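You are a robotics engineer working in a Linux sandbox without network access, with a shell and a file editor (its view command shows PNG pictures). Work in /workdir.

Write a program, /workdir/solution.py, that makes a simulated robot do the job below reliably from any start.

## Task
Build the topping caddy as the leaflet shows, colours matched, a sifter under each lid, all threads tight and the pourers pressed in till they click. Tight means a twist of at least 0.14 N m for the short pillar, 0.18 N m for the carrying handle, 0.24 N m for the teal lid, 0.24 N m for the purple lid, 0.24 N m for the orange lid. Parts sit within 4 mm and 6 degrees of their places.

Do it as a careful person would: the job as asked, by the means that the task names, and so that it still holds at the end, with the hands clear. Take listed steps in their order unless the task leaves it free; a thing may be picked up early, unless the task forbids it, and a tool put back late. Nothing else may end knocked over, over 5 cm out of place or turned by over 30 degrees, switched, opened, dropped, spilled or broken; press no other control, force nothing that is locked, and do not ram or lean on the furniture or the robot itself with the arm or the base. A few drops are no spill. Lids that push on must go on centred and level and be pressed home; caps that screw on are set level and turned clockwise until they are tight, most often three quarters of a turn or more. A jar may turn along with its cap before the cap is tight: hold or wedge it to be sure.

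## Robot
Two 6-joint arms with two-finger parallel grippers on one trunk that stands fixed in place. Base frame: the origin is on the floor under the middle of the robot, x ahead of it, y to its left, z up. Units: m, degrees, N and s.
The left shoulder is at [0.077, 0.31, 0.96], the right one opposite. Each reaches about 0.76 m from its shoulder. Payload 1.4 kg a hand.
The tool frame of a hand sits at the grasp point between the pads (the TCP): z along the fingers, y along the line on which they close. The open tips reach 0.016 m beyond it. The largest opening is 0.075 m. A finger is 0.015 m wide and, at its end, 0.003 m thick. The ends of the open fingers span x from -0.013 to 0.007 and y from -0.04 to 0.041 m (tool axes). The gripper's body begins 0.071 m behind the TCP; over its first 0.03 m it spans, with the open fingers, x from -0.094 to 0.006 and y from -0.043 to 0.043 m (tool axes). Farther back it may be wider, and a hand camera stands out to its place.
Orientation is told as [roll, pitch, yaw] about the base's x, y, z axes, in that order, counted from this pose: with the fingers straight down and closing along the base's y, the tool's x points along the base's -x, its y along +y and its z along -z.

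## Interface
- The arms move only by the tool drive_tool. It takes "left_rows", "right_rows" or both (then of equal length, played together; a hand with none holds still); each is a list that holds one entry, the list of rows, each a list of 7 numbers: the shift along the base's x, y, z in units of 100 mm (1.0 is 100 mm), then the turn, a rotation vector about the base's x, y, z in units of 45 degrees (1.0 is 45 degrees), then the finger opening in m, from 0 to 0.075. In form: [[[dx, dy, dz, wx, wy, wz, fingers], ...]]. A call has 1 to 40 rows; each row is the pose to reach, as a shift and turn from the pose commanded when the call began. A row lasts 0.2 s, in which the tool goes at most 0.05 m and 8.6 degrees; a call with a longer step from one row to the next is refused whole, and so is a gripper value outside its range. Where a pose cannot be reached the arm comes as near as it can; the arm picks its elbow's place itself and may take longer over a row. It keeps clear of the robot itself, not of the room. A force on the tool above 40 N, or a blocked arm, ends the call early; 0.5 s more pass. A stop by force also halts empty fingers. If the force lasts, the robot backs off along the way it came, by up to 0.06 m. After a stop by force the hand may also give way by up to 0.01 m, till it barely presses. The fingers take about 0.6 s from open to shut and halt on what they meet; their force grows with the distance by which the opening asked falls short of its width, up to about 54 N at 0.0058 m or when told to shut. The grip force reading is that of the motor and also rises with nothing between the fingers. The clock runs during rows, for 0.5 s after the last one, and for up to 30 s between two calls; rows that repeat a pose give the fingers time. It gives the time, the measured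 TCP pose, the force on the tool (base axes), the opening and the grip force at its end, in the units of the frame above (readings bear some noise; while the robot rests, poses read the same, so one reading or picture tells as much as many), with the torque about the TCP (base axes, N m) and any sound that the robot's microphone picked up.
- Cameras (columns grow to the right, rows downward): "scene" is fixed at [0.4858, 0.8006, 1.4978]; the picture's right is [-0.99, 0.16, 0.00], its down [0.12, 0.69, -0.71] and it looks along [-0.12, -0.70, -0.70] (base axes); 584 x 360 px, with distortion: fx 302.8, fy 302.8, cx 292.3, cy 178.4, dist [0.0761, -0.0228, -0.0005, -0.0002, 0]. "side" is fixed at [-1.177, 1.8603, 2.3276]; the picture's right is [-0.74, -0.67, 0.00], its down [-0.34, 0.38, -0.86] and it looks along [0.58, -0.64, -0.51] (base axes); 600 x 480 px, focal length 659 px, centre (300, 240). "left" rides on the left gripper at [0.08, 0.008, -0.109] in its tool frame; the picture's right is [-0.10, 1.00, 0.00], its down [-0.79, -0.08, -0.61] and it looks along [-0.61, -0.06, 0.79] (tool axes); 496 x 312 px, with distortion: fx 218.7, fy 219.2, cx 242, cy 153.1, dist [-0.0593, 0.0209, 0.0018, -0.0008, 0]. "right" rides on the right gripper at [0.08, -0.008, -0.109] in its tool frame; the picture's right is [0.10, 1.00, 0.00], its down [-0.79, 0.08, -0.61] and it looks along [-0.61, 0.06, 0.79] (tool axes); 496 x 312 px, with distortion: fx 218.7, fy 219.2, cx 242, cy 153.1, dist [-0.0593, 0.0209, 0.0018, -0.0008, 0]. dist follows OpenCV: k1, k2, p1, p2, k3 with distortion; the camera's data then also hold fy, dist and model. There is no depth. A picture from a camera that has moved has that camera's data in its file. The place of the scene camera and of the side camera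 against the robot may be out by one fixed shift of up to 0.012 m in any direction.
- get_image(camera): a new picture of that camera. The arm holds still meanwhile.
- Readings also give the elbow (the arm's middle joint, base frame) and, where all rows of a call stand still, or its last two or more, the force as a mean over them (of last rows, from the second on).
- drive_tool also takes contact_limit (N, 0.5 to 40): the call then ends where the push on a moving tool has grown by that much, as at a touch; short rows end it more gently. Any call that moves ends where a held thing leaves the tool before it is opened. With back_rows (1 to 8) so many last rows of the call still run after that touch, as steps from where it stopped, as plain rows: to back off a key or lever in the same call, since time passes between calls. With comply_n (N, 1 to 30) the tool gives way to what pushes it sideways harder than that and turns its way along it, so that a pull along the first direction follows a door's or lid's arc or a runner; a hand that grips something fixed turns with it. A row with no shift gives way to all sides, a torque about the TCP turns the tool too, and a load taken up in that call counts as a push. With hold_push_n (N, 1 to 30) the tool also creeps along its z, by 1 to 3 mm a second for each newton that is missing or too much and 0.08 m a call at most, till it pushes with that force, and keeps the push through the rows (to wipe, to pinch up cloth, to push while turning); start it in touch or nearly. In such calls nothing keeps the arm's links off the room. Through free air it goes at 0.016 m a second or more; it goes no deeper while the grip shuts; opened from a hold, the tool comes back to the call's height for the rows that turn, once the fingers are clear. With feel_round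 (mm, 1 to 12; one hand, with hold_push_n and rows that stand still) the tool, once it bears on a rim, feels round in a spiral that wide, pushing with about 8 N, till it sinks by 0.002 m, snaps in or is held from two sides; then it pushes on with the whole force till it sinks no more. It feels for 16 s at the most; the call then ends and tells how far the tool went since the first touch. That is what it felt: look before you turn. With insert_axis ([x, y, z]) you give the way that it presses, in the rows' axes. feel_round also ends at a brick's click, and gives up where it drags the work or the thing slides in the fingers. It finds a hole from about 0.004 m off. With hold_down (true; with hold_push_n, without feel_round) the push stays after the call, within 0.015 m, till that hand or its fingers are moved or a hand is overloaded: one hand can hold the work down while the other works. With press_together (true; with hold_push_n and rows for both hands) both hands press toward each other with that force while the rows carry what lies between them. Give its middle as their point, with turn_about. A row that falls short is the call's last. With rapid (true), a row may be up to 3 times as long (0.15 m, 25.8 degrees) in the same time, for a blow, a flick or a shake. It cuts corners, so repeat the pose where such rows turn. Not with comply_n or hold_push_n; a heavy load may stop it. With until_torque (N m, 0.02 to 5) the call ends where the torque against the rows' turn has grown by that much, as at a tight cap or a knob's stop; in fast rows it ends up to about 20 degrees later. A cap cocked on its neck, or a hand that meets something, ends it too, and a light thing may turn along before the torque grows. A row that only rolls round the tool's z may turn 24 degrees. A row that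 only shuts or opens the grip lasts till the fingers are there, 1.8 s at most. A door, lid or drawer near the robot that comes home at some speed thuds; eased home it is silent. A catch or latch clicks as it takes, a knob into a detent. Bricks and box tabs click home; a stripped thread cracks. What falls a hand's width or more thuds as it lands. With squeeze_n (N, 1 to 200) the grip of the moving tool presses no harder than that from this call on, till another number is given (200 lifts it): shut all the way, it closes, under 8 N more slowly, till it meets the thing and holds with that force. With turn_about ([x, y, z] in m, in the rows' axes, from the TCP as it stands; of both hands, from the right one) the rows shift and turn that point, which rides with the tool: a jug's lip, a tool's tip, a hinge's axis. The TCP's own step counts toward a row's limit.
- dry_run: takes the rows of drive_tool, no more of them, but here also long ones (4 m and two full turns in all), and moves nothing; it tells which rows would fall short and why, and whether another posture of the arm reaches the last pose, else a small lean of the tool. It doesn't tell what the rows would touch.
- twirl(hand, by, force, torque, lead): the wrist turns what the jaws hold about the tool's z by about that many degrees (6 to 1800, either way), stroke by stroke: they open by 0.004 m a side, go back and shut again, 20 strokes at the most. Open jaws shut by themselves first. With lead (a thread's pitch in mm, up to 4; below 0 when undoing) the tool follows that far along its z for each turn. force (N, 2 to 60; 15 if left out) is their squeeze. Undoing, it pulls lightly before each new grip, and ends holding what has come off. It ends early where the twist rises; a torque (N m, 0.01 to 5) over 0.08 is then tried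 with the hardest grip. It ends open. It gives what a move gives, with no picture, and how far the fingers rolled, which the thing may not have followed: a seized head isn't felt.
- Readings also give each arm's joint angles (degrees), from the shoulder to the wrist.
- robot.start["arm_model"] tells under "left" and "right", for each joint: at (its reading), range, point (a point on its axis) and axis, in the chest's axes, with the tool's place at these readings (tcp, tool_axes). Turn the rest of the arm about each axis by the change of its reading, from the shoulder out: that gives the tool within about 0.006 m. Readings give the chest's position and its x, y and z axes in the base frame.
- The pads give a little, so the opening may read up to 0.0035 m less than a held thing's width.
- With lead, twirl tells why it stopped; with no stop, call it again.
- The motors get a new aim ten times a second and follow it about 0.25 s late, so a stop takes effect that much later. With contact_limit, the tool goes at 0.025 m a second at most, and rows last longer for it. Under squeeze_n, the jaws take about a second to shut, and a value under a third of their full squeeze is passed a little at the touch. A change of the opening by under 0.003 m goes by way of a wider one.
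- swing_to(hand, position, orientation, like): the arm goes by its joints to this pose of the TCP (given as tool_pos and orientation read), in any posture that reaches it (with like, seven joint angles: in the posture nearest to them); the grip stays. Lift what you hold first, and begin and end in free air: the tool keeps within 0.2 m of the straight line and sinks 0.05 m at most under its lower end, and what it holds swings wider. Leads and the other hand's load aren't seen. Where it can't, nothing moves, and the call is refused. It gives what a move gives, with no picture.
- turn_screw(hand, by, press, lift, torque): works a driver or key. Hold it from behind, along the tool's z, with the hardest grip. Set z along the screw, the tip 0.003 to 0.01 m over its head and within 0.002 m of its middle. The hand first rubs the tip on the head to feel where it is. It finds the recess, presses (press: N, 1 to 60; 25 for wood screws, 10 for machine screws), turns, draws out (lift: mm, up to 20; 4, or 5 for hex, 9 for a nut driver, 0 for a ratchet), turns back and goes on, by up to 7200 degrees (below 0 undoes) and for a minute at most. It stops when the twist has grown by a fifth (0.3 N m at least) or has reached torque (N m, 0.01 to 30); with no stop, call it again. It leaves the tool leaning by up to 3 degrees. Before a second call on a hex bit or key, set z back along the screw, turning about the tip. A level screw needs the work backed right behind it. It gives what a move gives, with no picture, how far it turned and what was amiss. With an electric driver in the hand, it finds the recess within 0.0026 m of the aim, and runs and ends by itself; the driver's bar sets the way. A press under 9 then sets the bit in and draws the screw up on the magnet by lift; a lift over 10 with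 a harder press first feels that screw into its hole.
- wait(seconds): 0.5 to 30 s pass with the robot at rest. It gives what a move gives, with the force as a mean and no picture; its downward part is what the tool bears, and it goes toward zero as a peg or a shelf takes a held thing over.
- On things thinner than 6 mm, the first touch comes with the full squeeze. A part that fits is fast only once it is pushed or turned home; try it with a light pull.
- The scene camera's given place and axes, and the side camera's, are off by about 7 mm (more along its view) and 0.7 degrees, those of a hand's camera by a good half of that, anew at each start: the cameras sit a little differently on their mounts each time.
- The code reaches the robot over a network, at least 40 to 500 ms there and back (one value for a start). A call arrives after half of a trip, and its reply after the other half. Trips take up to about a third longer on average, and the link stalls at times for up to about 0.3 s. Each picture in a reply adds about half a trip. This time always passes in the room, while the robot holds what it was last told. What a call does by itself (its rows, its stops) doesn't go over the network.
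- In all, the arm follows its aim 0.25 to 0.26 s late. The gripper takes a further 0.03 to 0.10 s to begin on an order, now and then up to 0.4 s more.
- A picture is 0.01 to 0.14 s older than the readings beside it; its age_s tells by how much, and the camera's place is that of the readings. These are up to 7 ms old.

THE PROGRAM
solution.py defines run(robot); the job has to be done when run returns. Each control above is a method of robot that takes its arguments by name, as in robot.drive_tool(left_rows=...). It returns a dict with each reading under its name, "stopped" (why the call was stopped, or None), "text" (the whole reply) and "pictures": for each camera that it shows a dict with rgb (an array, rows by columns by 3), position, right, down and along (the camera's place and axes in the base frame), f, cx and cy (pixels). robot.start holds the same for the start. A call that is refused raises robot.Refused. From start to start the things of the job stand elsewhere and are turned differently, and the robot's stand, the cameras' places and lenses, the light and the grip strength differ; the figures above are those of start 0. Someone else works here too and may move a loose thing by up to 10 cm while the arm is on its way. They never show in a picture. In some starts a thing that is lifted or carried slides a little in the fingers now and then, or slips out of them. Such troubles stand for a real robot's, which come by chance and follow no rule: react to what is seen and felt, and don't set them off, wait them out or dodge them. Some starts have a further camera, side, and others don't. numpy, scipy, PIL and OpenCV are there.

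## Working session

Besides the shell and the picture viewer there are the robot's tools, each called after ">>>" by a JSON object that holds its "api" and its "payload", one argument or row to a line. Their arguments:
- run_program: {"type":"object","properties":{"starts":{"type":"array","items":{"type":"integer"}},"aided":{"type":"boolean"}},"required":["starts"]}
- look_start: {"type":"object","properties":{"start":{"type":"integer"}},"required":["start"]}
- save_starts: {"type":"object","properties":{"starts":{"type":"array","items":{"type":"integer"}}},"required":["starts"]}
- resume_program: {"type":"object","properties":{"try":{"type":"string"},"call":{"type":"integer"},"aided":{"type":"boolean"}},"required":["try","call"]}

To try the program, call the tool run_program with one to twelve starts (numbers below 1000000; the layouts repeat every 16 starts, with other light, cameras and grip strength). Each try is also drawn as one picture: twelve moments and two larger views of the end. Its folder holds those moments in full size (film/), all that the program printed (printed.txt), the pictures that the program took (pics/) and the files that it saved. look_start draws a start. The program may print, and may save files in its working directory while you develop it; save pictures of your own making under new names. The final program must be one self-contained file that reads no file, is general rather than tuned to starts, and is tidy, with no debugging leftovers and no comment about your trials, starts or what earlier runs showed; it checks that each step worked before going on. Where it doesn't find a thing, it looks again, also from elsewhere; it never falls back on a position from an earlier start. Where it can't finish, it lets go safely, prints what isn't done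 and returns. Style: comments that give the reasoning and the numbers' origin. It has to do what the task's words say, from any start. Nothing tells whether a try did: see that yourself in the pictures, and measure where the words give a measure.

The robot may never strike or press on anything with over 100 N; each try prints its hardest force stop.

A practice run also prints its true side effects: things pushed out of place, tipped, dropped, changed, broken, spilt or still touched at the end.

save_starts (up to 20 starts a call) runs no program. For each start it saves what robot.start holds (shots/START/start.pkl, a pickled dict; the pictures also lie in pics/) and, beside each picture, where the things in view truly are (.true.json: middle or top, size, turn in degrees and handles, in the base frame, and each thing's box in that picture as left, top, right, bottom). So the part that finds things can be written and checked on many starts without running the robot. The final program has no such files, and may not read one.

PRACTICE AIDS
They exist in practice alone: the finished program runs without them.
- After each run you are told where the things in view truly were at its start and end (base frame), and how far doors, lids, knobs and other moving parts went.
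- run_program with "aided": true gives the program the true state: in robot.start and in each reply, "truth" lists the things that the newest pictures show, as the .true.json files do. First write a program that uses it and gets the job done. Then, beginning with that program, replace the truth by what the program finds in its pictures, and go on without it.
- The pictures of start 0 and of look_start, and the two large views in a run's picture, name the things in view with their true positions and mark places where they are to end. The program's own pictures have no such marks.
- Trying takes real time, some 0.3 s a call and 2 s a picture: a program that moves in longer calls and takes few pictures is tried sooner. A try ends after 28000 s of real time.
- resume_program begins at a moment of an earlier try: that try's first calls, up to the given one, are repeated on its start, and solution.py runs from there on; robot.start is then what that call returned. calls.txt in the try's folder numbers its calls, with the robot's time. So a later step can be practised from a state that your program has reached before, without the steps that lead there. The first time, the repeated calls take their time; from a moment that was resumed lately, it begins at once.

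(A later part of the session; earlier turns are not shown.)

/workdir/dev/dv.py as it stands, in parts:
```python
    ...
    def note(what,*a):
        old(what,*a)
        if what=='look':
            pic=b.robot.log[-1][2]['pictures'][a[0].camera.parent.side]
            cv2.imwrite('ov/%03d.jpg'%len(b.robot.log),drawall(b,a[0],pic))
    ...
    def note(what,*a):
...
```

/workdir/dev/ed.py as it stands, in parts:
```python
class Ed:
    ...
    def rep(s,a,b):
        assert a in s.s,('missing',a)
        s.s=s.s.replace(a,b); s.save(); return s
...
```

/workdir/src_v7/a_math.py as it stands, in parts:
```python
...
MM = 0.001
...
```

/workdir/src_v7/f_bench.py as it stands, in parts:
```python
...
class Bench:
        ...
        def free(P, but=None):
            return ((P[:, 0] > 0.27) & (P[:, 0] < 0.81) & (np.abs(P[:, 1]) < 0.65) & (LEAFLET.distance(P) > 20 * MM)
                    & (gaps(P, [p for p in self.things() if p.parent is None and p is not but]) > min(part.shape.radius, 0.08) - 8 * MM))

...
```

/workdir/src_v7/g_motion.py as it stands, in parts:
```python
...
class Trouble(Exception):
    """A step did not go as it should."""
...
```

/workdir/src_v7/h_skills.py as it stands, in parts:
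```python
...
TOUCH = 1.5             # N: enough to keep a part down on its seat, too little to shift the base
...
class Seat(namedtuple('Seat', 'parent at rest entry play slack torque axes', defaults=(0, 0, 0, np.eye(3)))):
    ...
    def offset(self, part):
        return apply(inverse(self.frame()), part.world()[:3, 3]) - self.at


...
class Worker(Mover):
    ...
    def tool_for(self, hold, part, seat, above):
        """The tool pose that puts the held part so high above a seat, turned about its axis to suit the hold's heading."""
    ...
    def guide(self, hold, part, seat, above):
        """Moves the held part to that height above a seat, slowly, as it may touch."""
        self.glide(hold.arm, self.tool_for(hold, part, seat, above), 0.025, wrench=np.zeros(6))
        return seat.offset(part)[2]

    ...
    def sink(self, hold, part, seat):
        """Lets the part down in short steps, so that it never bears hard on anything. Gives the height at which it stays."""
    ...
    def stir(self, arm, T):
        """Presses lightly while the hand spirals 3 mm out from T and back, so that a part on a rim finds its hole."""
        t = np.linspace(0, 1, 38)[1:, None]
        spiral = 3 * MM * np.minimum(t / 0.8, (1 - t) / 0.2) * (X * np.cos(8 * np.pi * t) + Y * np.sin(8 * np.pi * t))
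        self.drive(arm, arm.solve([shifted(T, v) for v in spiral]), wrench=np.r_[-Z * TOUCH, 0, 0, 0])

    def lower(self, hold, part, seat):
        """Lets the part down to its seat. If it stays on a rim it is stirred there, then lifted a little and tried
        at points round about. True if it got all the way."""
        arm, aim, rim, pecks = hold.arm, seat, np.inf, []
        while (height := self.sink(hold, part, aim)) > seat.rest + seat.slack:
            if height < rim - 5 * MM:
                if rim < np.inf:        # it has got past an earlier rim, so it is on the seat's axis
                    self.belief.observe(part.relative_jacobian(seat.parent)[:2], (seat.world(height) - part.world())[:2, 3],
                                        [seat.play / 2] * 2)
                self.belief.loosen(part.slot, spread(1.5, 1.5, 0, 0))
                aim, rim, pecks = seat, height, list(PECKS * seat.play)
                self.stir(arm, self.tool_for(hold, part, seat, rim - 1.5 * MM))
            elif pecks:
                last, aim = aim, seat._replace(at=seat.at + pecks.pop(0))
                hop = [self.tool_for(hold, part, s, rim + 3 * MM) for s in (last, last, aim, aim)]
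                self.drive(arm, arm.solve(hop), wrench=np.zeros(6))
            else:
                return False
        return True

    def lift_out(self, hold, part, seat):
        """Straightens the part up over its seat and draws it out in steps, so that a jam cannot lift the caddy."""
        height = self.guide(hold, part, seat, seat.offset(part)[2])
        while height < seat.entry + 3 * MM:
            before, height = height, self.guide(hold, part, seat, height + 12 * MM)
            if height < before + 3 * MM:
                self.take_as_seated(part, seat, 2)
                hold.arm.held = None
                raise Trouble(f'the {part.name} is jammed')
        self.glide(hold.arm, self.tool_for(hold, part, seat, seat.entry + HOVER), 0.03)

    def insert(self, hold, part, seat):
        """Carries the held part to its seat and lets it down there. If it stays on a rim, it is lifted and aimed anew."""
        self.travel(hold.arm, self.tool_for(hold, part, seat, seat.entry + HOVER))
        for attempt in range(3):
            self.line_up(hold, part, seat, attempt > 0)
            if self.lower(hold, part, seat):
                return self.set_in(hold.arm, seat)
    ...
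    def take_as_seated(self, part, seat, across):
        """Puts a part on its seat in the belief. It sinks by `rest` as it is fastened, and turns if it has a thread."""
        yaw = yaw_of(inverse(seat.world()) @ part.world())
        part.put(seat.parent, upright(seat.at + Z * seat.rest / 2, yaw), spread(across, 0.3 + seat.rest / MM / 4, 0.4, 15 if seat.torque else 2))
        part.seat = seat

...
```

```bash
cd /workdir; cat src/e_view.py
```

```text
# -------------------------------------------------------------------- vision

# Hue (degrees), its tolerance and the least saturation of each paint, after white balance.
PAINTS = {'yellow': (44.5, 7, 0.50), 'red': (5, 9, 0.50), 'green': (97, 25, 0.30), 'orange': (23, 7, 0.58),
          'purple': (292, 25, 0.28), 'teal': (181, 20, 0.32), 'wood': (30, 7, 0.28), 'rim': (30, 9, 0.28)}
HOLE, DULL = MATERIALS.index('hole'), MATERIALS.index('dull')
# Paint turns grey where it shines, and steel mirrors anything. Where a part is well expected, such
# pixels count this much; in a search they would let too much pass.
GLOSS = 0.6


def ramp(x, zero, one):
    return np.clip((x - zero) / (one - zero), 0, 1)


def sample(image, uv):
    """Bilinear values of an image at pixel positions of shape (m, n, 2)."""
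    pieces = np.array_split(uv.astype(np.float32), uv.shape[1] // 30000 + 1, 1)     # remap's size limit
    return np.hstack([cv2.remap(image, p, None, cv2.INTER_LINEAR, borderMode=cv2.BORDER_REPLICATE) for p in pieces])


class Fit:
    """A model laid on a picture: how it had to be nudged, and how much of its outline agreed."""

    def __init__(self, nudge=None, before=None, after=None, matched=0, shown=0, tint=0.0):
        self.nudge, self.before, self.after, self.matched, self.shown = nudge, before, after, matched, shown
        self.share = matched / max(shown, 1)
        self.tint = tint        # the share that agreed in its colour too

    def surprise(self):
        """The nudge, in standard deviations of what was expected."""
        return np.sqrt(self.nudge @ np.linalg.solve(self.before, self.nudge))


class View:
    """One picture, with the means to fit the parts' outlines to it."""

    def __init__(self, picture, camera, whites):
        self.camera = camera
        self.focal = np.array([picture['f'], picture['fy']])
        self.centre = np.array([picture['cx'], picture['cy']])
        self.lens = np.array(picture['dist'], float)
        rgb = picture['rgb'].astype(np.float32)
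        self.size = np.array(rgb.shape[1::-1])
        # The bright, pale pixels are mostly the white bench. `whites` gathers them over a camera's pictures.
        value = rgb.max(2)
        pale = (rgb.min(2) > 0.7 * value) & (value > np.percentile(value, 75))
        if pale.mean() > 0.05 or not whites:
            whites.append(np.median(rgb[pale], 0))
        self.rgb = rgb / np.median(whites, 0).astype(np.float32)
        self.soft = cv2.GaussianBlur(self.rgb, (0, 0), 1.2)
        self.hsv = cv2.split(cv2.cvtColor(cv2.GaussianBlur(self.rgb, (0, 0), 0.6), cv2.COLOR_RGB2HSV))
        # How much darker a pixel is than what lies round it, where that is so in every direction.
        grey = np.log(cv2.GaussianBlur(self.rgb.mean(2), (0, 0), 1.0) + 0.05)
        self.dip = np.min([cv2.morphologyEx(grey, cv2.MORPH_BLACKHAT, k.astype(np.uint8))
                           for k in (np.ones((1, 11)), np.ones((11, 1)), np.eye(9), np.eye(9)[::-1])], 0)
        self.maps = {}

    def likeness(self, material):
        """For each pixel, from 0 to 1, how well it could be that material."""
        if material not in self.maps:
            hue, saturation, value = self.hsv
            if material in PAINTS:
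                middle, tolerance, least = PAINTS[material]
                like = ramp(np.abs(wrap(hue - middle, 360)), 1.6 * tolerance, 0.7 * tolerance)
                like *= ramp(saturation, least - 0.12, least) * ramp(value, 0.05, 0.12)
                if material == 'wood':
                    like *= ramp(saturation, 0.68, 0.56)
            elif material == 'steel':
                like = ramp(saturation, 0.5, 0.3) * ramp(value, 0.3, 0.45)
            elif material == 'dull':
                like = np.zeros_like(hue)
            elif material == 'hole':
                like = ramp(self.dip, 0.01, 0.08) * ramp(cv2.GaussianBlur(saturation, (0, 0), 2), 0.45, 0.3)
            else:
                like = ramp(saturation, 0.4, 0.25) * ramp(value, 0.62, 0.45)
            self.maps[material] = like.astype(np.float32)
        return self.maps[material]

    def like_at(self, material, uv, gloss=0.0):
        like = np.zeros(uv.shape[:2], np.float32)
        for m in np.unique(material):
            name, at = MATERIALS[m], uv[material == m]
            shiny = ramp(sample(self.hsv[1], at), 0.5, 0.3) if name in OILS + SPICES else name in ('steel', 'dull')
            like[material == m] = np.maximum(sample(self.likeness(name), at), gloss * shiny)
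        return like

    def pixels(self, P):
        """Where points in the room (..., 3) show, and which of them are in the picture."""
        C = self.camera.world()
        Q = (P - C[:3, 3]) @ C[:3, :3]
        xy = Q[..., :2] / np.maximum(Q[..., 2:], 1e-3)
        r2 = np.minimum((xy ** 2).sum(-1, keepdims=True), 4)
        k1, k2, p1, p2, k3 = self.lens
        gain, tangential = 1 + r2 * (k1 + r2 * (k2 + r2 * k3)), np.array([p2, p1])
        uv = self.centre + self.focal * (xy * (gain + 2 * xy @ tangential[:, None]) + tangential * r2)
        return uv, (Q[..., 2] > 0.02) & (r2[..., 0] < 4) & ((uv > 3) & (uv < self.size - 4)).all(-1)

    def project(self, P):
        """As `pixels`, with the derivatives of the pixels by the points in between."""
        uv, inside = self.pixels(P)
        return uv, np.stack([self.pixels(P + 1e-5 * axis)[0] - uv for axis in (X, Y, Z)], 2) / 1e-5, inside

    def rays(self, step):
        """A grid of pixels and their directions in the room."""
        uv = np.mgrid[2:self.size[0] - 2:step, 2:self.size[1] - 2:step].reshape(2, -1).T.astype(float)
        xy = cv2.undistortPoints((uv - self.centre)[:, None] / self.focal, np.eye(3), self.lens)[:, 0]
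        return uv, unit(np.c_[xy, np.ones(len(xy))]) @ self.camera.world()[:3, :3].T

    def edge_score(self, at, normal, material, gloss=0.0):
        """From 0 to 1, how well the pixels `at` (n, m, 2) could be the edge of that material (n)."""
        inner, outer = at - 2 * normal, at + 2 * normal
        contrast = np.linalg.norm(sample(self.soft, inner) - sample(self.soft, outer), axis=2)
        score = contrast / (contrast + 0.15) * self.like_at(material, inner, gloss)
        if (material == HOLE).any():
            score[material == HOLE] = 3 * sample(self.likeness('hole'), at[material == HOLE])
        return score * ((at > 0) & (at < self.size)).all(2)

    def guesses(self, shape, lying, floor, free, screens):
        """Rough poses, best first, at which a part could stand or lie. `free` tells where there is room for it."""
        eye = self.camera.world()[:3, 3]
        uv, rays = self.rays(5 if shape.radius > 0.1 else 1 if shape is SIFTER else 2)
        P = eye + rays * (floor + (shape.radius if lying else shape.anchor) - eye[2]) / np.minimum(rays[:, 2:], -0.2)
        like = self.likeness(shape.material)
        if shape.material == 'steel':       # as pale as the bench, but not as even
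            like = like * (cv2.blur(np.abs(cv2.Laplacian(self.soft[..., 1], -1)), (9, 9)) > 0.004)
        near = np.linalg.norm(P - eye, axis=1) < 0.25 + 5 * shape.size       # farther off it is too small to be sure of
        keep = near & (rays[:, 2] < -0.3) & (sample(like if shape is SIFTER else cv2.blur(like, (5, 5)), uv[None])[0] > 0.4)
        keep[keep] = free(P[keep]) & ~hidden(screens, eye, P[keep])
        P = P[keep]
        if not len(P):
            return []
        if lying:       # from one stance to the next, its far end moves by 6 mm
            step = 6 * MM / max(shape.anchor, shape.height - shape.anchor)
            stances = [on_its_side(yaw) for yaw in np.arange(0, 2 * np.pi, step)]
        else:
            stances = [rot(Z * yaw) for yaw in (np.arange(0, shape.symmetry, 7.5 * DEG) if shape.probes else [0])]
        judge = self.probe_scores if shape.probes else self.outline_scores
        scores = np.array([judge(shape, P - R[:, 2] * shape.anchor, R) for R in stances])
        score, found = scores.max(0), []
        while len(found) < 4 and score.max() > (0.55 if shape.probes else 0.2):
            i = np.argmax(score)
            R = stances[np.argmax(scores[:, i])]
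            found.append(pose(P[i] - R[:, 2] * shape.anchor, R))
            score[np.linalg.norm(P - P[i], axis=1) < min(0.8 * shape.radius, 0.03)] = 0
        return found

    def probe_scores(self, shape, P, R):
        """Scores each place, for a part with the axes R, by the colours at its probes."""
        uv, inside = self.pixels(P + np.array([R @ point for point, _, _ in shape.probes])[:, None])
        agree = [1 - np.abs(wanted - sample(self.likeness(material), at[None])[0]) for at, (_, material, wanted) in zip(uv, shape.probes)]
        return (inside * agree).mean(0)

    def outline_scores(self, shape, P, R):
        """Scores each place, for a part with the axes R, by its outline. That hardly changes within 6 cm."""
        score, cells = np.zeros(len(P)), np.round(P[:, :2] / 0.06) @ [1, 1j]
        for cell in np.unique(cells):
            i = cells == cell
            edges = shape.edges((self.camera.world()[:3, 3] - P[i].mean(0)) @ R)
            keep = np.flatnonzero(edges[3] != DULL)
            points, _, outward, material = (a[keep[::len(keep) // 36 + 1]] for a in edges)
            if len(points):
                at, beyond = (self.pixels(P[i] + (Q @ R.T)[:, None])[0] for Q in (points, points + 1e-3 * outward))
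                score[i] = self.edge_score(at, unit(beyond - at), material).mean(0)
        return score

    def outline(self, edges, T, screens, gloss=0.0):
        """The visible edge samples of a model at pose T: pixels, normals, motion per nudge, materials."""
        P, tangent, outward, material = edges(apply(inverse(T), self.camera.world()[:3, 3]))
        P = apply(T, P)
        uv, slope, keep = self.project(P)
        keep &= (material != DULL) | (gloss > 0)
        keep[keep] = ~hidden(screens, self.camera.world()[:3, 3], P[keep])
        along = np.einsum('nij,nj->ni', slope, tangent @ T[:3, :3].T)
        # Samples that crowd closer than 2.5 pixels would only repeat each other.
        density = np.minimum(1, np.linalg.norm(along, axis=1) * EDGE_STEP / 2.5)
        keep &= np.diff(np.floor(np.cumsum(density)), prepend=0) > 0
        P, uv, slope, along, outward = P[keep], uv[keep], slope[keep], unit(along[keep]), outward[keep]
        normal = along[:, ::-1] * [1, -1]
        normal *= np.sign(np.einsum('ni,nij,nj->n', normal, slope, outward @ T[:3, :3].T))[:, None]
        motion = np.concatenate([slope, np.cross((P - T[:3, 3])[:, None], slope)], 2)
        self.points = apply(inverse(T), P), tangent[keep]  # DEV
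        return uv, normal, motion, material[keep]

    def search(self, outline, cov, gloss):
        """The likeliest nudge within `cov`, by random trials that close in on the best so far."""
        pick = slice(None, None, len(outline[0]) // 120 + 1)
        uv, normal, motion, material = (a[pick] for a in outline)
        root = np.linalg.cholesky(cov)
        random = np.random.default_rng(0)
        best = np.zeros(6)
        for count, width in ((1500, 1.3), (400, 0.6), (300, 0.35), (200, 0.2), (200, 0.1)):
            trials = best + width * random.normal(size=(count, 6)) * (np.arange(count) > 0)[:, None]
            at = uv[:, None] + np.einsum('nij,mj->nmi', motion @ root, trials)
            score = self.edge_score(at, normal[:, None], material, gloss).mean(0)
            best = trials[np.argmax(score - 0.002 * (trials ** 2).sum(1))]
        return root @ best

    def edge_offsets(self, outline, reach, gloss=0.0):
        """For each sample, how far along its normal the picture's edge lies, and how clear that is."""
        uv, normal, _, material = outline
        s = np.arange(-reach - 2.5, reach + 2.6, 0.5)
        at = uv[:, None] + s[:, None] * normal[:, None]
        along = normal[:, None, ::-1] * [1, -1]
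        colours = sum(sample(self.rgb, at + k * along) for k in (-0.8, 0, 0.8)) / 3
        step = np.linalg.norm(colours[:, 4:] - colours[:, :-4], axis=2)[:, 2:-2]
        like, dots = self.like_at(material, at[:, 1:-9], gloss), material == HOLE
        if dots.any():      # for these it is the darkest place that counts
            dark = -cv2.GaussianBlur(colours[dots].mean(2), (0, 0), 2, sigmaY=0.01)[:, 4:-4]
            step[dots], like[dots] = 0.3 + dark - dark.min(1, keepdims=True), sample(self.likeness('hole'), at[dots, 5:-5])
        before, here, after = step[:, :-2], step[:, 1:-1], step[:, 2:]
        s = s[5:-5]
        clear = (here >= before) & (here > after) & (here > 0.035)
        clear = clear * here / (here + 0.12) * like
        i, k = np.arange(len(uv)), np.argmax(clear * np.exp(-0.5 * (1.3 * s / reach) ** 2), 1)
        peak = 0.5 * (before - after)[i, k] / np.minimum((before - 2 * here + after)[i, k], -1e-6)
        return s[k] + 0.5 * np.clip(peak, -1, 1), clear[i, k]

    def bias(self, T, size):
        """Shading and rounded corners bias any one view. An outline is off by a quarter pixel, and the model
        by 0.3 mm; the distance, which follows from the size in the picture, suffers most (6 mm for a lid)."""
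        ray = T[:3, 3] - self.camera.world()[:3, 3]
        across = 0.001 * length(ray)
        scale = (0.3 * MM + across) / size * (1 + (40 * MM / size) ** 2)
        cov = np.diag(np.square([across] * 3 + [scale / 2] * 3))
        cov[:3, :3] += np.outer(ray, ray) * scale ** 2
        return cov

    def fit(self, edges, size, T, cov, screens, gloss=0.0):
        """Lays a model on the picture. T is where it is expected, `cov` how far that may be off."""
        cov = cov + self.bias(T, size)
        outline = self.outline(edges, T, screens, gloss)
        if len(outline[0]) < 10:
            return Fit()
        across = np.einsum('ni,nij->nj', outline[1], outline[2])
        wide = np.sqrt(((across @ cov) * across).sum(1).mean()) > 1.2       # pixels
        starts = [self.search(outline, cov, gloss)] if wide else []
        if gloss or not wide:
            starts.append(np.zeros(6))
        fits = [self.refine(edges, T, cov, screens, gloss, start) for start in starts]
        return max(fits, key=lambda fit: fit.share - min(0.015 * fit.surprise() ** 2, 0.12) if fit.shown else -1)

    def refine(self, edges, T, cov, screens, gloss, start):
        """Draws the model, nudged by `start`, to the nearest edges in the picture."""
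        d = np.r_[start, 0]     # the nudge, and a swelling of the whole outline in pixels
        prior = np.linalg.inv(np.pad(cov, (0, 1)) + np.diag([0] * 6 + [0.15 ** 2]))
        for reach in (4, 2.5, 2):
            uv, normal, motion, material = outline = self.outline(edges, nudged(T, d), screens, gloss)
            if len(uv) < 10:
                return Fit()
            offset, clear = self.edge_offsets(outline, reach, gloss)
            dots = (material == HOLE) & ((material == HOLE).sum() >= 16)
            # A sifter's dots are sure, while its outline comes and goes. An edge is good to 0.3 pixels.
            trust = np.where(dots == dots.any(), clear, 0.3 * clear) / 0.3 ** 2
            A = np.c_[np.einsum('ni,nij->nj', normal, motion), np.ones(len(uv))]
            target = offset + A[:, :6] @ d[:6]
            for scale in (reach / 2, reach / 3, reach / 4, reach / 4):
                weight = trust / (1 + ((target - A @ d) / scale) ** 2) ** 2
                information = prior + (A.T * weight) @ A
                d = np.linalg.solve(information, (A.T * weight) @ target)
        matched = (np.abs(target - A @ d) < 1) & (clear > 0.12)
        tinted = matched & (dots | (self.like_at(material, (uv - 4 * normal)[:, None])[:, 0] > 0.3))
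        if dots.any() and (not gloss or matched[dots].mean() > matched.mean()):
            matched, tinted = matched[dots], tinted[dots]
        return Fit(d[:6], cov, np.linalg.inv(information)[:6, :6], int(matched.sum()), len(matched), tinted.mean())


def hidden(screens, eye, P):
    """Which points lie behind one of the screens: (solid, inverse pose, centre, size, margin)."""
    out = np.zeros(len(P), bool)
    ray = P - eye
    for solid, back, centre, size, margin in screens:
        t = np.clip(ray @ (centre - eye) / (ray ** 2).sum(1), 0, 1)
        near = ~out & (((eye + t[:, None] * ray - centre) ** 2).sum(1) < (size + margin) ** 2)
        if near.any():
            out[near] = solid.hides(apply(back, eye), apply(back, P[near]), margin)
    return out
```

```bash
cd /workdir; cat src/d_arm.py; sed -n 268,295p src/h_skills.py; cat dev/cov.py; cat dev/virt.py
```

```text
# ----------------------------------------------------------------------- arm

# Link sizes from robot.start['arm_model'].
SHOULDER, SHOULDER_OFFSET, UPPER_ARM, FOREARM, WRIST = np.array([0.06, 0.3, 0]), 0.02, 0.264, (0.245, 0.060), 0.074
WRIST_IN_TOOL = np.array([-0.044, 0, -0.1663])
GEAR = np.array([80, 80, 80, 10, 10, 10.0])     # N m/rad, from the lag of each joint under load
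STRAIGHT = 34 * DEG     # with the elbow straighter than this, the hand strays from its readings by up to 15 mm
OPEN = 0.075
# How the true arm differs from its readings, as (usual value, spread). Fitted to camera poses that
# were measured against the parts; this model leaves 0.4 mm and 0.06 degrees unexplained.
ZERO_ERRORS = np.zeros(6), np.array([1.2, 1, 1, 3, 2.5, 2.5]) * DEG
BENDING = np.array([0, .05, .01, .3, .6, 0]) * DEG, np.array([0, .03, .03, .2, .4, 0]) * DEG   # per N m of weight
REST = np.zeros(6), np.array([.06, .06, .08, .1, .1, .1]) * DEG     # new with each REST_RANGE of motion
STAND = np.r_[0, 0, 0, 0, -0.75 * DEG, 0], np.r_[13 * MM, 4 * MM, 4 * MM, 0.3 * DEG, 0.45 * DEG, 0]
REST_RANGE = 15 * DEG
SLACK = np.array([.12, .02, 0, .02, .05, .04]) * DEG    # a joint trails its motor by this much
FRICTION = np.array([.11, .25, .15, .12, .13, .15]) * DEG   # and the motor trails its command by this much
TURNOVER = 0.08 * DEG       # a smaller step back is not worth reversing a joint for


class Arm(Body):
    """Kinematics of one arm, with what is learned about how its readings err."""

    def __init__(self, belief, side, start):
        self.belief, self.side, self.sign = belief, side, 1 if side == 'left' else -1
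        model = start['arm_model'][side]
        self.limits = np.array([r for r, axis in zip(model['range'], model['axis']) if length(axis)]) * DEG
        self.shoulder = start['chest position'] + SHOULDER * [1, self.sign, 1]

        self.errors, sigma = np.hstack([ZERO_ERRORS, BENDING, REST, STAND])
        self.slot = belief.add(self, sigma)
        self.joints, self.slack = np.zeros(6), np.zeros(6)
        self.read(start)
        self.command = self.reading         # the pose that rows are counted from
        self.sense = np.zeros(6)            # from -1 to 1, the way that each joint last moved
        self.sag = np.zeros(6)              # how far the joints hang off their command, friction and load aside
        self.load = 0.0                     # the weight (N) that the hand bears
        self.aim = min(self.width, OPEN)
        self.held = None                    # the part that it carries
        self.pinch, self.slid = 0.0, False  # if the fingers close farther than this, that part has slid in them
        self.origin = None                  # the hold in which it took that part up, and the part's pose then
        self.in_hand = None                 # the part's pose in the hand as it was taken
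        self.whites = []

        # The camera's reported place is the tool reading plus the mount, plus a fixed shift.
        picture = start['pictures'][side]
        axes = squared_up([picture[k] for k in ('right', 'down', 'along')])
        self.mount = pose([0.080, 0.0078 * self.sign, -0.1094], self.reading[:3, :3].T @ axes)
        self.camera_shift = picture['position'] - (self.reading @ self.mount)[:3, 3]
        self.camera = Frame(belief, self, self.mount, np.zeros(6))
        belief.loosen(self.camera.slot, spread(2.5, 5, 0.3, 0.3), self.mount[:3, :3])

    def stand(self):
        return nudged(pose(self.shoulder), self.errors[18:])

    def chain(self, q):
        """Where the tool and the joints truly are at true joint angles q (..., 6)."""
        T, points, _ = self.ideal_chain(q)
        S = self.stand() @ pose(-self.shoulder)
        return S @ T, apply(S, points)

    def solve(self, T):
        """The true joint angles for true tool poses T (..., 4, 4)."""
        return self.ideal_solve(pose(self.shoulder) @ inverse(self.stand()) @ np.asarray(T))

    def ideal_chain(self, q):
        """Tool poses at joint angles q as the robot reckons them, with each joint's point and axis."""
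        q1, q2, q3, q4, q5, q6 = np.moveaxis(q[..., None], -2, 0)
        bearing, fore, pitch = -self.sign * q1, q2 + q3 - np.pi / 2, q2 + q3 + q4 - np.pi

        def turn(a, b, angle):
            return np.cos(angle) * a + np.sin(angle) * b, np.cos(angle) * b - np.sin(angle) * a

        out, side = turn(X, Y, bearing)
        (up3, out3), (up4, out4) = turn(Z, out, fore), turn(Z, out, pitch)
        side5, up5 = turn(side, up4, self.sign * (q5 - np.pi / 2))
        out6, side6 = turn(out4, side5, self.sign * q6)
        p2 = self.shoulder + SHOULDER_OFFSET * out
        p3 = p2 + UPPER_ARM * turn(Z, out, q2)[0]
        p4 = p3 + FOREARM[0] * out3 + FOREARM[1] * up3
        p5 = p4 - WRIST * up4
        T = np.zeros(q.shape[:-1] + (4, 4))
        T[..., :3, :3] = np.stack([-out6, side6, -up5], -1)
        T[..., :3, 3], T[..., 3, 3] = p5 - T[..., :3, :3] @ WRIST_IN_TOOL, 1
        return (T, np.stack([self.shoulder + 0 * out, p2, p3, p4, p5, p5], -2),
                np.stack([-self.sign * Z + 0 * out, side, side, side, self.sign * out4, self.sign * up5], -2))

    def forward(self, q):
        T, points, axes = self.ideal_chain(q)
        return T, np.vstack([np.cross(axes, T[:3, 3] - points).T, axes.T])

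    def ideal_solve(self, T):
        """The reverse of `ideal_chain`, elbow up. Out of reach, the elbow is straight."""
        wrist = T[..., :3, 3] + T[..., :3, :3] @ WRIST_IN_TOOL - self.shoulder
        bearing = np.arctan2(wrist[..., 1], wrist[..., 0])
        c, s, R = np.cos(bearing)[..., None], np.sin(bearing)[..., None], T[..., :3, :3] @ FINGERS_DOWN
        out, side = c * R[..., 0, :] + s * R[..., 1, :], c * R[..., 1, :] - s * R[..., 0, :]
        pitch = np.arctan2(out[..., 2], R[..., 2, 2])
        r = np.hypot(wrist[..., 0], wrist[..., 1]) + WRIST * np.sin(pitch) - SHOULDER_OFFSET
        z = wrist[..., 2] + WRIST * np.cos(pitch)
        fore = np.hypot(*FOREARM)
        bend = np.arccos(np.clip((r * r + z * z - UPPER_ARM ** 2 - fore ** 2) / (2 * UPPER_ARM * fore), -1, 1))
        q2 = np.arctan2(r, z) - np.arctan2(fore * np.sin(bend), UPPER_ARM + fore * np.cos(bend))
        q3 = bend + np.arctan2(FOREARM[1], FOREARM[0])
        return np.stack([-self.sign * bearing, q2, q3, pitch + np.pi - q2 - q3,
                         np.pi / 2 - self.sign * np.arcsin(np.clip(side[..., 2], -1, 1)),
                         self.sign * np.arctan2(side[..., 0], side[..., 1])], -1)

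    def room(self, q):
        """How far true joint angles q, and their readings, are from a limit or a straight elbow."""
        low = np.maximum(self.limits[:, 0], np.r_[-np.inf, -np.inf, STRAIGHT, -np.inf, 10 * DEG, -np.inf])
        pair = np.stack([q, self.as_read(q)])
        return np.minimum(pair - low, self.limits[:, 1] - pair).min((0, -1))

    def error_terms(self, q):
        """True minus read joint angles are this matrix times the joints' errors."""
        T, points, axes = self.ideal_chain(q)
        # Rough masses (kg) at the elbow, the wrist and the palm; the filter learns the scale.
        palm = T[..., :3, 3] + T[..., :3, :3] @ [-0.044, 0, -0.12]
        weight = sum((np.cross(at[..., None, :] - points, -9.8 * kg * Z) * axes).sum(-1) * (np.arange(6) < carriers)
                     for kg, at, carriers in ((1.2, points[..., 2, :], 2), (1.0, points[..., 3, :], 3), (1.0, palm, 6)))
        one = np.ones_like(q)
        return np.concatenate([one, weight, one], -1)[..., None, :] * np.tile(np.eye(6), 3)

    def as_read(self, q):
        """What the joints read when they truly stand at q."""
        return q - self.error_terms(q - self.errors[:6]) @ self.errors[:18] - self.slack

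    def springs(self, q):
        """How far the joints at postures q give way per unit of force and torque about the TCP."""
        T, points, axes = self.chain(q)[0], *self.ideal_chain(q)[1:]
        return np.concatenate([np.cross(axes, T[..., None, :3, 3] - points), axes], -1) / GEAR[:, None]

    def commands(self, postures, wrench):
        """The poses to command so that the arm passes these true postures while the tool exerts `wrench`."""
        senses = []
        for step in np.diff(postures, axis=0, prepend=self.posture()[None]):
            self.sense = np.clip(self.sense + step / TURNOVER, -1, 1)
            senses.append(self.sense)
        lead = (self.springs(postures) @ (wrench + np.r_[Z * self.load, 0, 0, 0])[..., None])[..., 0]
        return self.ideal_chain(self.as_read(postures) + self.slack + self.sag + (FRICTION + SLACK) * senses + lead)[0]

    def strain(self):
        """How far the joints are held back from their command by something other than friction and load."""
        return (self.ideal_solve(self.command) - self.joints - self.sag - FRICTION * self.sense
                - self.springs(self.posture())[:, 2] * self.load)

    def correct(self, step):
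        self.errors = self.errors + step
        self.state = None

    def now(self):
        if self.state is None:
            terms = self.error_terms(self.joints)
            q = self.joints + terms @ self.errors[:18] + self.slack
            T = self.chain(q)[0]
            self.state = T, np.hstack([self.forward(q)[1] @ terms, lever(T[:3, 3] - self.shoulder)]), q
        return self.state

    def world(self):
        return self.now()[0]

    def posture(self):
        return self.now()[2]

    def jacobian(self):
        J = np.zeros((6, len(self.belief.cov)))
        J[:, self.slot] = self.now()[1]
        return J

    def bearing(self, point):
        return np.arctan2(point[1] - self.shoulder[1], point[0] - self.shoulder[0])

    def allow_slip(self, scale):
        """A held part may slide along the pads, mostly downward, and swing between them."""
        swing = lever(self.held.local[:3, 3] - Z * 6 * MM) @ np.r_[0, 0, 0, Y]
        modes = np.array([np.r_[self.world()[2, :3], 0, 0, 0] * MM, swing * 0.8 * DEG, *np.eye(6)[[0, 2]] * 0.2 * MM])
        self.belief.cov[self.held.slot, self.held.slot] += scale ** 2 * modes.T @ modes

    def read(self, reply):
        roll, pitch, yaw = np.array(reply[self.side + '_orientation']) * DEG
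        self.width = reply[self.side + '_grip_width']
        self.note(pose(reply[self.side + '_tool_pos'], rot(Z * yaw) @ rot(Y * pitch) @ rot(X * roll) @ FINGERS_DOWN))

    def note(self, reading):
        """Takes a new tool reading. It is finer than the joint readings, so the joints follow from it."""
        q = self.ideal_solve(reading)
        self.slack = np.clip(self.slack - (q - self.joints), -SLACK, SLACK)
        keep = np.exp(-np.abs(q - self.joints).max() / REST_RANGE)
        if keep < 0.995:
            rest = slice(self.slot.start + 12, self.slot.start + 18)
            self.errors[12:18] *= keep
            self.belief.replace(rest, keep * np.eye(len(self.belief.cov))[rest], np.sqrt(1 - keep ** 2) * REST[1])
        self.reading, self.joints, self.state = reading, q, None

    def note_way(self, commands):
        """The side from which each joint came to its end decides where its slack lies."""
        way = self.ideal_solve(np.array(commands))
        for q in way - way[-1]:
            self.slack = np.where(np.abs(q) > 1 * DEG, np.sign(q) * SLACK, self.slack)
        self.state = None

    def note_picture(self, picture):
        axes = squared_up([picture[k] for k in ('right', 'down', 'along')])
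        self.note(pose(picture['position'] - self.camera_shift, axes) @ inverse(self.mount))
            self.note('doubt', doubt, way)  # DEV
            if self.shows(part) and self.shows(self.base) and views >= least_views and doubt < seat.play * 0.6:
                break
            if views and not self.shows(part):
                arm.allow_slip(15)
            self.glance(watcher, point, 0.18, way + np.pi / 2 - watcher.bearing(point), 30 * DEG,
                        ignore=[part, seat.parent], radius=min(part.shape.radius, 25 * MM))
            if self.shows(part) and self.doubt(part, seat)[0] > 0.9 * doubt:    # another look from there would not help
                break
        self.park(watcher)      # the robot would not let the holding wrist sink close by it
        if not self.shows(part):
            self.mistrust(arm)
        if not self.shows(self.base):
            raise Trouble('the caddy is not where it was')
        T = self.tool_for(hold, part, seat, seat.entry + 4 * MM)
        self.glide(arm, T, 0.03)
        self.settle(arm, T, min(seat.play * 0.7, 1.2 * MM))

    def sink(self, hold, part, seat):
        """Lets the part down in short steps, so that it never bears hard on anything. Gives the height at which it stays."""
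        height, bottom = seat.offset(part)[2], seat.rest - 3 * MM
        while True:
            before, height = height, self.guide(hold, part, seat, max(height - STEP, bottom))
            if before - STEP < bottom or before - height < STEP / 3:
                self.note('lowered', hold.arm, part, seat, height)  # DEV
                return height

    def stir(self, arm, T):
from virt import *
rng=np.random.default_rng(0)
def holds(b,part,T,heights,skew,leans,rolls,depth):
    best=0; psi=np.arctan2(T[1,2],T[0,2])
    for arm in b.arms:
        if arm.side=='left' and T[1,3]<-.15: continue
        P=[]
        for h in heights:
            p=apply(T,Z*h)
            for s in skew:
                for flip in(0,np.pi):
                    hd=psi+flip+s
                    if abs(wrap(hd-arm.bearing(p)))>2.1: continue
                    for l in leans:
                        for r in rolls:
                            S=hand_pose(p,hd,l); S=turned(S,p,T[:3,2]*r); S=shifted(S,-depth*S[:3,2]); P.append([S,shifted(S,Z*.02),backed_off(S,.022),backed_off(S)])
        if P: best=max(best,b.comfort(arm,np.array(P),.07,[part,b.other(arm)],None).max())
    return best
R=[]
for n in range(8):
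    b=setup(n); b.base.local=upright([.43,0,TABLE],-103*DEG); b.parts.remove(b.plate); b.parts.remove(b.pillar)
    for part in [*b.cruets.values(),b.handle]:
        keep=part.local
        for k in range(5):
            yaw=rng.uniform(0,6.28); r=.023 if part is not b.handle else .014; foot=np.r_[keep[:2,3],TABLE+r]+rot(Z*yaw)@X*.025+np.r_[rng.normal(0,.012,2),0]
            T=pose(foot,on_its_side(yaw)); part.local=T
            if min(p.gaps(apply(T,np.outer([0,.5,1],Z*.134))).min() for p in b.things() if p is not part)<r: continue
            hi=[.082,.127] if part is not b.handle else [.117]; lo=hi+[.02,.05]
            L1=np.arange(-30,46,7.5)*DEG; D=6*MM
            now=max(b.holds_at(a,g,part,T,LIFT,b.rack,SIDE_LEANS).max() for a in b.arms for g in GRIPS[part.shape.kind])
            sk=np.array([-22,-11,0,11,22])*DEG
            R.append([part is b.handle,now,holds(b,part,T,lo,[0],L1,[0],D),holds(b,part,T,lo,sk,L1,[0],D),holds(b,part,T,lo,sk*1.8,L1,[0],D),holds(b,part,T,lo,[0],L1,np.array([-20,-10,0,10,20])*DEG,.012),holds(b,part,T,lo,sk,L1,np.array([-20,0,20])*DEG,.012)])
        part.local=keep
R=np.array(R)
for h in(0,1): print(h,(R[:,0]==h).sum(),(R[R[:,0]==h,1:]>.1).mean(0))
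# virtual execution of the plan on the true layouts
from lib import *
import sys,time
def setup(n):
    s0=pickle.load(open('/workdir/shots/0/start.pkl','rb')); r=Fake(); r.start=s0; b=Job(r); truth=truth_of(n); sift=[t for t in truth if t['name']=='sifter insert']
    f=glob.glob(f'/workdir/runs/028_start{n+16}/ck_survey.pkl') or glob.glob('/workdir/runs/009_start0/ck_survey.pkl'); old=pickle.load(open(f[0],'rb'))
    off=np.array([t for t in truth if t['name']=='carrying handle'][0]['centre'])-old.handle.world()[:3,3]
    for p,o in zip(b.parts,old.parts):
        c=[t for t in truth if t['name']==TN.get(p.name,p.name)]
        t=c[0] if c else (sift.pop() if 'sifter' in p.name and sift else None)
        if t is None: t=dict(centre=o.world()[:3,3]+off if o.world()[1,3]<0 else [.4,-.33],yaw=0)
        p.local=upright([*t['centre'][:2],p.foot],t['yaw']*DEG)
        p.known=True; p.sightings=3
    b.place_rack(); return b
if __name__=='__main__':
  for n in map(int,sys.argv[1:]):
    b=setup(n); t0=time.time(); out=[]; print(n,end=' ')
    for part,seat,fin,way in b.steps():
        seat=seat(); s,take,give=b.plan(part,seat)
        o='%s%s %.1f'%(part.name[0] if ' ' in part.name else '',part.shape.kind[:3],s)+(' %s%d'%(take.arm.side[0].upper(),take.lean/DEG) if s else ' XXX')
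        part.parent,part.local,part.seat=seat.parent,pose(seat.at),seat
        if part is b.pillar:
            W=b.way_to_work(); T=W[-1]; b.base.local=T
        if part.shape.kind=='lid': b.parts=[p for p in b.parts if p is part or p.parent is not part.parent]
        if way and s:
            try:
                M=[]; b.note=lambda w,*a: w=='meeting' and M.append(' M%.1f %s %d %d'%(a[0],(a[1].foot*100).round().astype(int),a[1].heading/DEG,a[1].facing/DEG))
                b.meeting(give,part); o+=M[0]
            except Trouble as x: o+=str(x)
            s=.1
        if s<.6 or part.shape.kind=='sifter': out.append(o)
    print(' | '.join(out),'%.0fs'%(time.time()-t0),flush=True)
```

```bash
cd /workdir/dev; cat ed.py; cat > e1.py <<'EOF'
from ed import Ed
e=Ed('h_skills.py')
e.rep('''    def stir(self, arm, T):
        """Presses lightly while the hand spirals 3 mm out from T and back, so that a part on a rim finds its hole."""''','''    def stir(self, arm, T, way):
        """Pushes lightly that way while the hand spirals 3 mm out from T and back, so that a part on a rim finds its hole."""''')
e.rep('''wrench=np.r_[-Z * TOUCH, 0, 0, 0])

    def lower''','''wrench=np.r_[way * TOUCH, 0, 0, 0])

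    def lower''')
e.rep('''self.stir(arm, self.tool_for(hold, part, seat, rim - 1.5 * MM))''','''self.stir(arm, self.tool_for(hold, part, seat, rim - 1.5 * MM), -Z)''')
e.rep('''        """Straightens the part up over its seat and draws it out in steps, so that a jam cannot lift the caddy."""
        height = self.guide(hold, part, seat, seat.offset(part)[2])
        while height < seat.entry + 3 * MM:
            before, height = height, self.guide(hold, part, seat, height + 12 * MM)
            if height < before + 3 * MM:
                self.take_as_seated(part, seat, 2)
                hold.arm.held = None
                raise Trouble(f'the {part.name} is jammed')
''','''        """Straightens the part up over its seat and draws it out in steps, so that a jam cannot lift the caddy.
        A shaker's foot may catch under the plate; it is stirred free."""
        height, snags = self.guide(hold, part, seat, seat.offset(part)[2]), 0
        while height < seat.entry + 3 * MM:
            before, height = height, self.guide(hold, part, seat, height + 12 * MM)
            if height > before + 3 * MM:
                continue
            self.note('snag', hold.arm, part, seat, height)  # DEV
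            if (snags := snags + 1) > 3:
                self.sink(hold, part, seat)
                self.take_as_seated(part, seat, 2)
                hold.arm.held = None
                raise Trouble(f'the {part.name} is jammed')
            self.stir(hold.arm, self.tool_for(hold, part, seat, height + 1.5 * MM), Z)
            height = seat.offset(part)[2]
''')
EOF
PYTHONPATH=. python3 e1.py; cat dv.py; cat mock.py; cat x6.py
```

```text
class Ed:
    def __init__(s,f): s.f='/workdir/src/'+f; s.s=open(s.f).read()
    def rep(s,a,b):
        assert a in s.s,('missing',a)
        s.s=s.s.replace(a,b); s.save(); return s
    def cut(s,a,b,new):
        i=s.s.index(a); j=s.s.index(b,i+1) if b else len(s.s); s.s=s.s[:i]+new+s.s[j:]; s.save(); return s
    def save(s): open(s.f,'w').write(s.s)
# helpers for experiments
import os,glob,time
U=np.repeat([MM,DEG],3)
def ckpt(b,name):
    r=b.robot; n=b.__dict__.pop('note',None); b.robot=None
    t=[x[2]['time_s'] for x in r.log if 'time_s' in x[2]]
    pickle.dump(b,open(f'ck_{name}.pkl','wb')); b.robot=r
    if n: b.note=n
    print(f'## checkpoint {name} call {len(r.log)} t={t[-1] if t else 0}')
def last(b): return [x[2] for x in b.robot.log[-30:] if 'time_s' in x[2]][-1]
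def show(*Ss):
    for i,l in enumerate(LEANS): print('%3.0f'%(l/DEG),*[''.join('.' if v<=0 else str(min(9,int(v*10))) for v in S[i]) for S in Ss])
def tr(b,p):
    if isinstance(p,str): t=[t for t in b.robot.latest if t['name']==p]; t=t[0] if t else None
    elif not isinstance(p,Part): return ''
    else: c=compare(p,getattr(b.robot,'latest',[])); t=c and c[1]
    return '%s %s %s'%((np.array(t['centre'])*1e3).round().astype(int),t['yaw'],t['tilt']) if t else '?'
def watch(b):
    """saves an overlay for each look"""
    os.makedirs('ov',exist_ok=True); old=b.note
    def note(what,*a):
        old(what,*a)
        if what=='look':
            pic=b.robot.log[-1][2]['pictures'][a[0].camera.parent.side]
            cv2.imwrite('ov/%03d.jpg'%len(b.robot.log),drawall(b,a[0],pic))
    b.note=note
def nm(p): return p.name.replace(' ','_')
def err(b,p,ref=None):
    """belief minus truth of p relative to ref, mm"""
    L=getattr(b.robot,'latest',[]); c=compare(p,L); d=ref and compare(ref,L)
    if not c: return '?'
    return str((c[0]-(d[0] if d else 0)).round().astype(int)).replace('  ',' ')+'t%s'%c[1]['tilt']
def load_ck(run,name):
    b=pickle.load(open(glob.glob(f'/workdir/runs/{run}*/ck_{name}.pkl')[0],'rb')); b.__class__=Job
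    b.base.shape,b.plate.shape,b.pillar.shape,b.handle.shape,b.rack.shape=BASE,PLATE,PILLAR,HANDLE,RACK
    for s in b.sifters: s.shape=SIFTER
    for d,f in ((b.cruets,cruet_shape),(b.pourers,pourer_shape),(b.shakers,shaker_shape),(b.lids,lid_shape)):
        for c in d: d[c].shape=(closed_shaker_shape if d[c].shape.kind=='closed shaker' else f)(c)
    return b
def restore(r,run,name):
    b=load_ck(run,name); b.robot=r
    for a in b.arms: a.read(r.start)
    logged(b); return b
def logged(b):
    cur=b.__dict__.get('cur',{}); t0=time.time()
    def P(*a): print('[%d]'%len(b.robot.log),*a)
    def note(what,*a):
        if what=='score': P('score',a[0].name,'%.2f'%a[1])
        if what=='plan':
            cur['p']=a[0]; h=a[1]; P('plan',a[0].name,h.arm.side,'h %.0f lean %.0f head %.0f'%(h.grip.height/MM,h.lean/DEG,h.heading/DEG),'tilt %.0f'%(tilt_of(a[0].world())/DEG))
        if what=='measure' and a[2].shown and (a[1] is cur.get('p') or a[1].carrier() or a[1] is b.base or a[2].shown>14 and a[2].surprise()>=5):
            f=a[2]; P('   see',a[0].camera.parent.side[0],a[1].name,'%d/%d'%(f.matched,f.shown),'s %.1f'%f.surprise(),(f.nudge/U).round(1))
        if what=='unsettle': f=a[1]; P('   UNSETTLE',a[0].name,'%d/%d'%(f.matched,f.shown),'s %.1f'%f.surprise(),(f.nudge/U).round(1))
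        if what=='slid': P('   SLID',a[0].name,'%.2f %.2f'%(a[1].share,a[2].share),(a[2].nudge/U).round(1))
        if what=='round': P('   ROUND',a[1].name,'%.1f'%a[2],a[3].round(2))
        if what=='twist': print('     twist',a[2],'%.1f'%(heading_of(a[0].world())/DEG),tr(b,a[1]),tr(b,a[1].parent),tr(b,b.base) if a[1] is b.handle else '')
        if what=='stroke': P('   stroke %.0f'%(heading_of(a[0].world())/DEG),last(b)[a[0].side+'_ft_torque'][2],last(b)[a[0].side+'_wrist_force'],'STOP' if last(b)['stopped'] else '',tr(b,a[1]),tr(b,a[1].parent))
        if what=='doubt': print('    doubt %.2f at %.0f'%(a[0]/MM,a[1]/DEG))
        if what=='lowered': P('   lowered' if a[3]<a[2].rest+a[2].slack or not a[2].parent else '   BLOCKED',a[1].shape.kind,'%.1f'%((a[3]-max(a[2].rest,0))/MM),(a[2].offset(a[1])/MM).round(1),'err',err(b,a[1],a[2].parent),'F',last(b)[a[0].side+'_wrist_force'])
        if what=='press': P('   press',a[3],b.snaps,(a[2].offset(a[1])/MM).round(1))
        if what=='meeting': P('   meeting %.2f'%a[0],a[1].foot,'%.0f %.0f'%(a[1].heading/DEG,a[1].facing/DEG))
        if what=='drive' and a[1]['stopped'] and 'torque' not in a[1]['stopped']: P('   STOPPED',a[1]['stopped'])
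        if what=='drive':
            h=[l for l in a[1]['text'].split('\n') if l.startswith('heard')]
            if h: P('   ',h)
        if what=='trouble': P('TROUBLE',a[0]); b.checkpoint('trouble%d'%len(b.robot.log))
        if what=='done':
            p=a[0].part; P('DONE' if a[0].seat else 'CHECKED',p.name,p.seat and (p.seat.offset(p)/MM).round(1),'t%.1f'%(tilt_of(p.local)/DEG),tr(b,p),tr(b,p.parent),tr(b,b.base),'wall %.0f cpu %.0f'%(time.time()-t0,time.process_time()))
            if a[0].seat: b.checkpoint('done%d'%len(b.finished))
    b.note=note; watch(b)
    def checkpoint(name,*extra):
        b.extra=extra; del b.checkpoint; ckpt(b,name if name[:4] in('done','trou','surv') else '%s_%s'%(nm(cur['p']),name)); b.checkpoint=checkpoint
    b.checkpoint=checkpoint; b.cur=cur
def whole(r,b=None):
    if b is None: b=Job(r); logged(b)
    g=dict(globals()); g['Job']=lambda r:b
    type(run)(run.__code__,g)(r)
    if b.pending(): raise RuntimeError('stopped at step %d'%b.pending()[0][0])
# logic test without the simulator: an ideal robot and eyes that always agree
from virt import *
import random,traceback
class Refused(Exception): pass
class Mock(Job):
    calls=0; turnt=0; pfail=0
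    def call(self,control,**k):
        self.calls+=1; side=[s for s in('left','right') if s+'_rows' in k][0]; arm=getattr(self,side); rows=np.array(k[side+'_rows'][0])
        assert len(rows)<=40 and 0<=rows[:,6].min() and rows[:,6].max()<=.075
        d=np.diff(rows[:,:6],axis=0,prepend=np.zeros((1,6))); assert np.linalg.norm(d[:,:3],axis=1).max()<.5 and np.linalg.norm(d[:,3:],axis=1).max()*45<8.6
        stop=None
        if 'until_torque' in k:
            self.turnt+=1
            if self.turnt%3==0: stop='torque'; rows=rows[:2]
        T=nudged(arm.command,rows[-1,:6]*np.repeat([.1,45*DEG],3)); q=arm.ideal_solve(T)
        if (q<arm.limits[:,0]).any() or (q>arm.limits[:,1]).any(): print('LIMIT',side,(q/DEG).round())
        arm.note(T); arm.width=max(rows[-1,6],getattr(arm,'on',0) if rows[-1,6]==0 else 0)
        self.snaps+=1
        return {'stopped':stop,'text':'',side+'_ft_torque':[0,0,.6]}
    def grasp(self,hold,part):
        hold.arm.on=hold.grip.width
        if random.random()<self.pfail/(2 if part.shape.kind=='shaker' else 10): hold.arm.on=0
        super().grasp(hold,part)
    def tighten_aloft(self,whole,shaker):
        self.other(whole.arm).on=.045*(random.random()>self.pfail*3); super().tighten_aloft(whole,shaker)
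    def look(self,arm,chief=()):
        self.calls+=1; self.belief.cov*=.5; self.belief.cov+=1e-12*np.eye(len(self.belief.cov))
        for p in self.missing(): p.known=True; p.sightings=2
        v=random.random()>self.pfail
        for p in self.parts: p.misses=0 if v else p.misses+1
        if v: self.seen.update(self.parts)
        return {p:v for p in self.parts}
    def sink(self,hold,part,seat):
        if not seat.parent: seat=seat._replace(rest=3*MM)
        elif random.random()<self.pfail*3: seat=seat._replace(rest=seat.entry+3*MM)
        return super().sink(hold,part,seat)
    def drive(self,arm,postures,widths=None,wrench=None,**o):
        load,arm.load=arm.load,0
        try: return super().drive(arm,postures,widths,None if wrench is None else np.zeros(6),**o)
        finally: arm.load=load*bool(arm.held)
    def check_grips(self):
        super().check_grips()
        for a in self.arms:
            if a.held and random.random()<self.pfail/15: a.on=a.width=0 if random.random()<.5 else a.width-.005
        super().check_grips()
    def lower(self,*a): return super().lower(*a) and random.random()>self.pfail*3
    def route(self,arm,goal,ignore,margin):
        w=super().route(arm,goal,ignore,margin)
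        if not w and margin<MARGIN: print('NOWAY',arm.side,self.clearance(arm,np.array([arm.posture(),goal])),arm.world()[:3,3],[f.name for f in traceback.extract_stack()[-7:-1]])
        return w
    def note(self,what,*a):
        if what=='done' and a[0].seat: print(len(self.finished),a[0].part.name,self.calls,end='; ',flush=True)
        if what=='score' and a[1]<.45: print('<%.2f>'%a[1],end='')
        if what=='round': print('R%.0f,%.2f,%.2f,%.2f'%(a[2],a[3][0],a[3].min(),a[3][-1]),end=' ')
        if what=='plan' and a[0] is self.base: print('BASE%d'%(a[1].grip.height/MM),end=' ')
for n in map(int,sys.argv[2:]):
    random.seed(n); b=setup(n); b.__class__=Mock; b.pfail=float(sys.argv[1]); b.robot.Refused=Refused; b.belief.cov*=0.01
    t=time.time()
    try: whole(None,b)
    except Exception: traceback.print_exc()
    print('%.0fs'%(time.time()-t))
# practice only: lets heavy parts fall on their way, to exercise the recovery
def experiment(r):
    b=Job(r); logged(b); rng=np.random.default_rng(int(r.start['left_tool_pos'][0]*1e4)+int(r.start['right_tool_pos'][1]*-1e4)); dropped=set(); drive=Job.drive
    PROB={'pillar':.3,'plate':.2,'handle':.3,'cruet':.3,'shaker':.35,'closed shaker':.35,'base':.1}
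    def sab(s,arm,postures,widths=None,wrench=None,**o):
        p=arm.held
        if p and sys._getframe(1).f_code.co_name=='travel' and (p,p.shape.kind) not in dropped:
            dropped.add((p,p.shape.kind))
            if rng.random()<PROB.get(p.shape.kind,0):
                k=int(rng.integers(1,len(postures)-1)); postures=(list(postures)+[postures[-1]]*3)[:k+3]; postures+=[postures[-1]]*5
                widths=np.zeros(len(postures)); widths[k:k+3]=min(arm.width+.012,OPEN); at=arm.chain(postures[k])[0][:3,3]
                try: return drive(s,arm,postures,widths,wrench,**o)
                finally: print('[%d] DROP'%len(r.log),p.name,p.shape.kind,'from',at,'->',tr(b,p))
        return drive(s,arm,postures,widths,wrench,**o)
    Job.drive=sab; globals()['TRIES']=3
    while b.pending():
        try: b.build()
        except Trouble as x:
            lost=[p for p in b.parts if not p.known] or [b.pending()[0][1].part]
            print('[%d] FATAL'%len(r.log),x,[(p.name,tr(b,p)) for p in lost])
            if any(p in(b.base,b.pillar,b.plate) for p in lost): break
            with suppress(Trouble): b.free_hands()
            for p in lost:
                gone=[p]+[q for jars,tops in((b.cruets,b.pourers),(b.shakers,b.lids),(b.shakers,dict(zip(('purple','orange','teal'),b.sifters)))) for c in jars if jars[c] is p for q in [tops[c]]]
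                b.finished|={n for n,s in b.pending() if s.part in gone}
                if not p.known and p in b.parts: b.parts.remove(p)
    b.free_hands()
```

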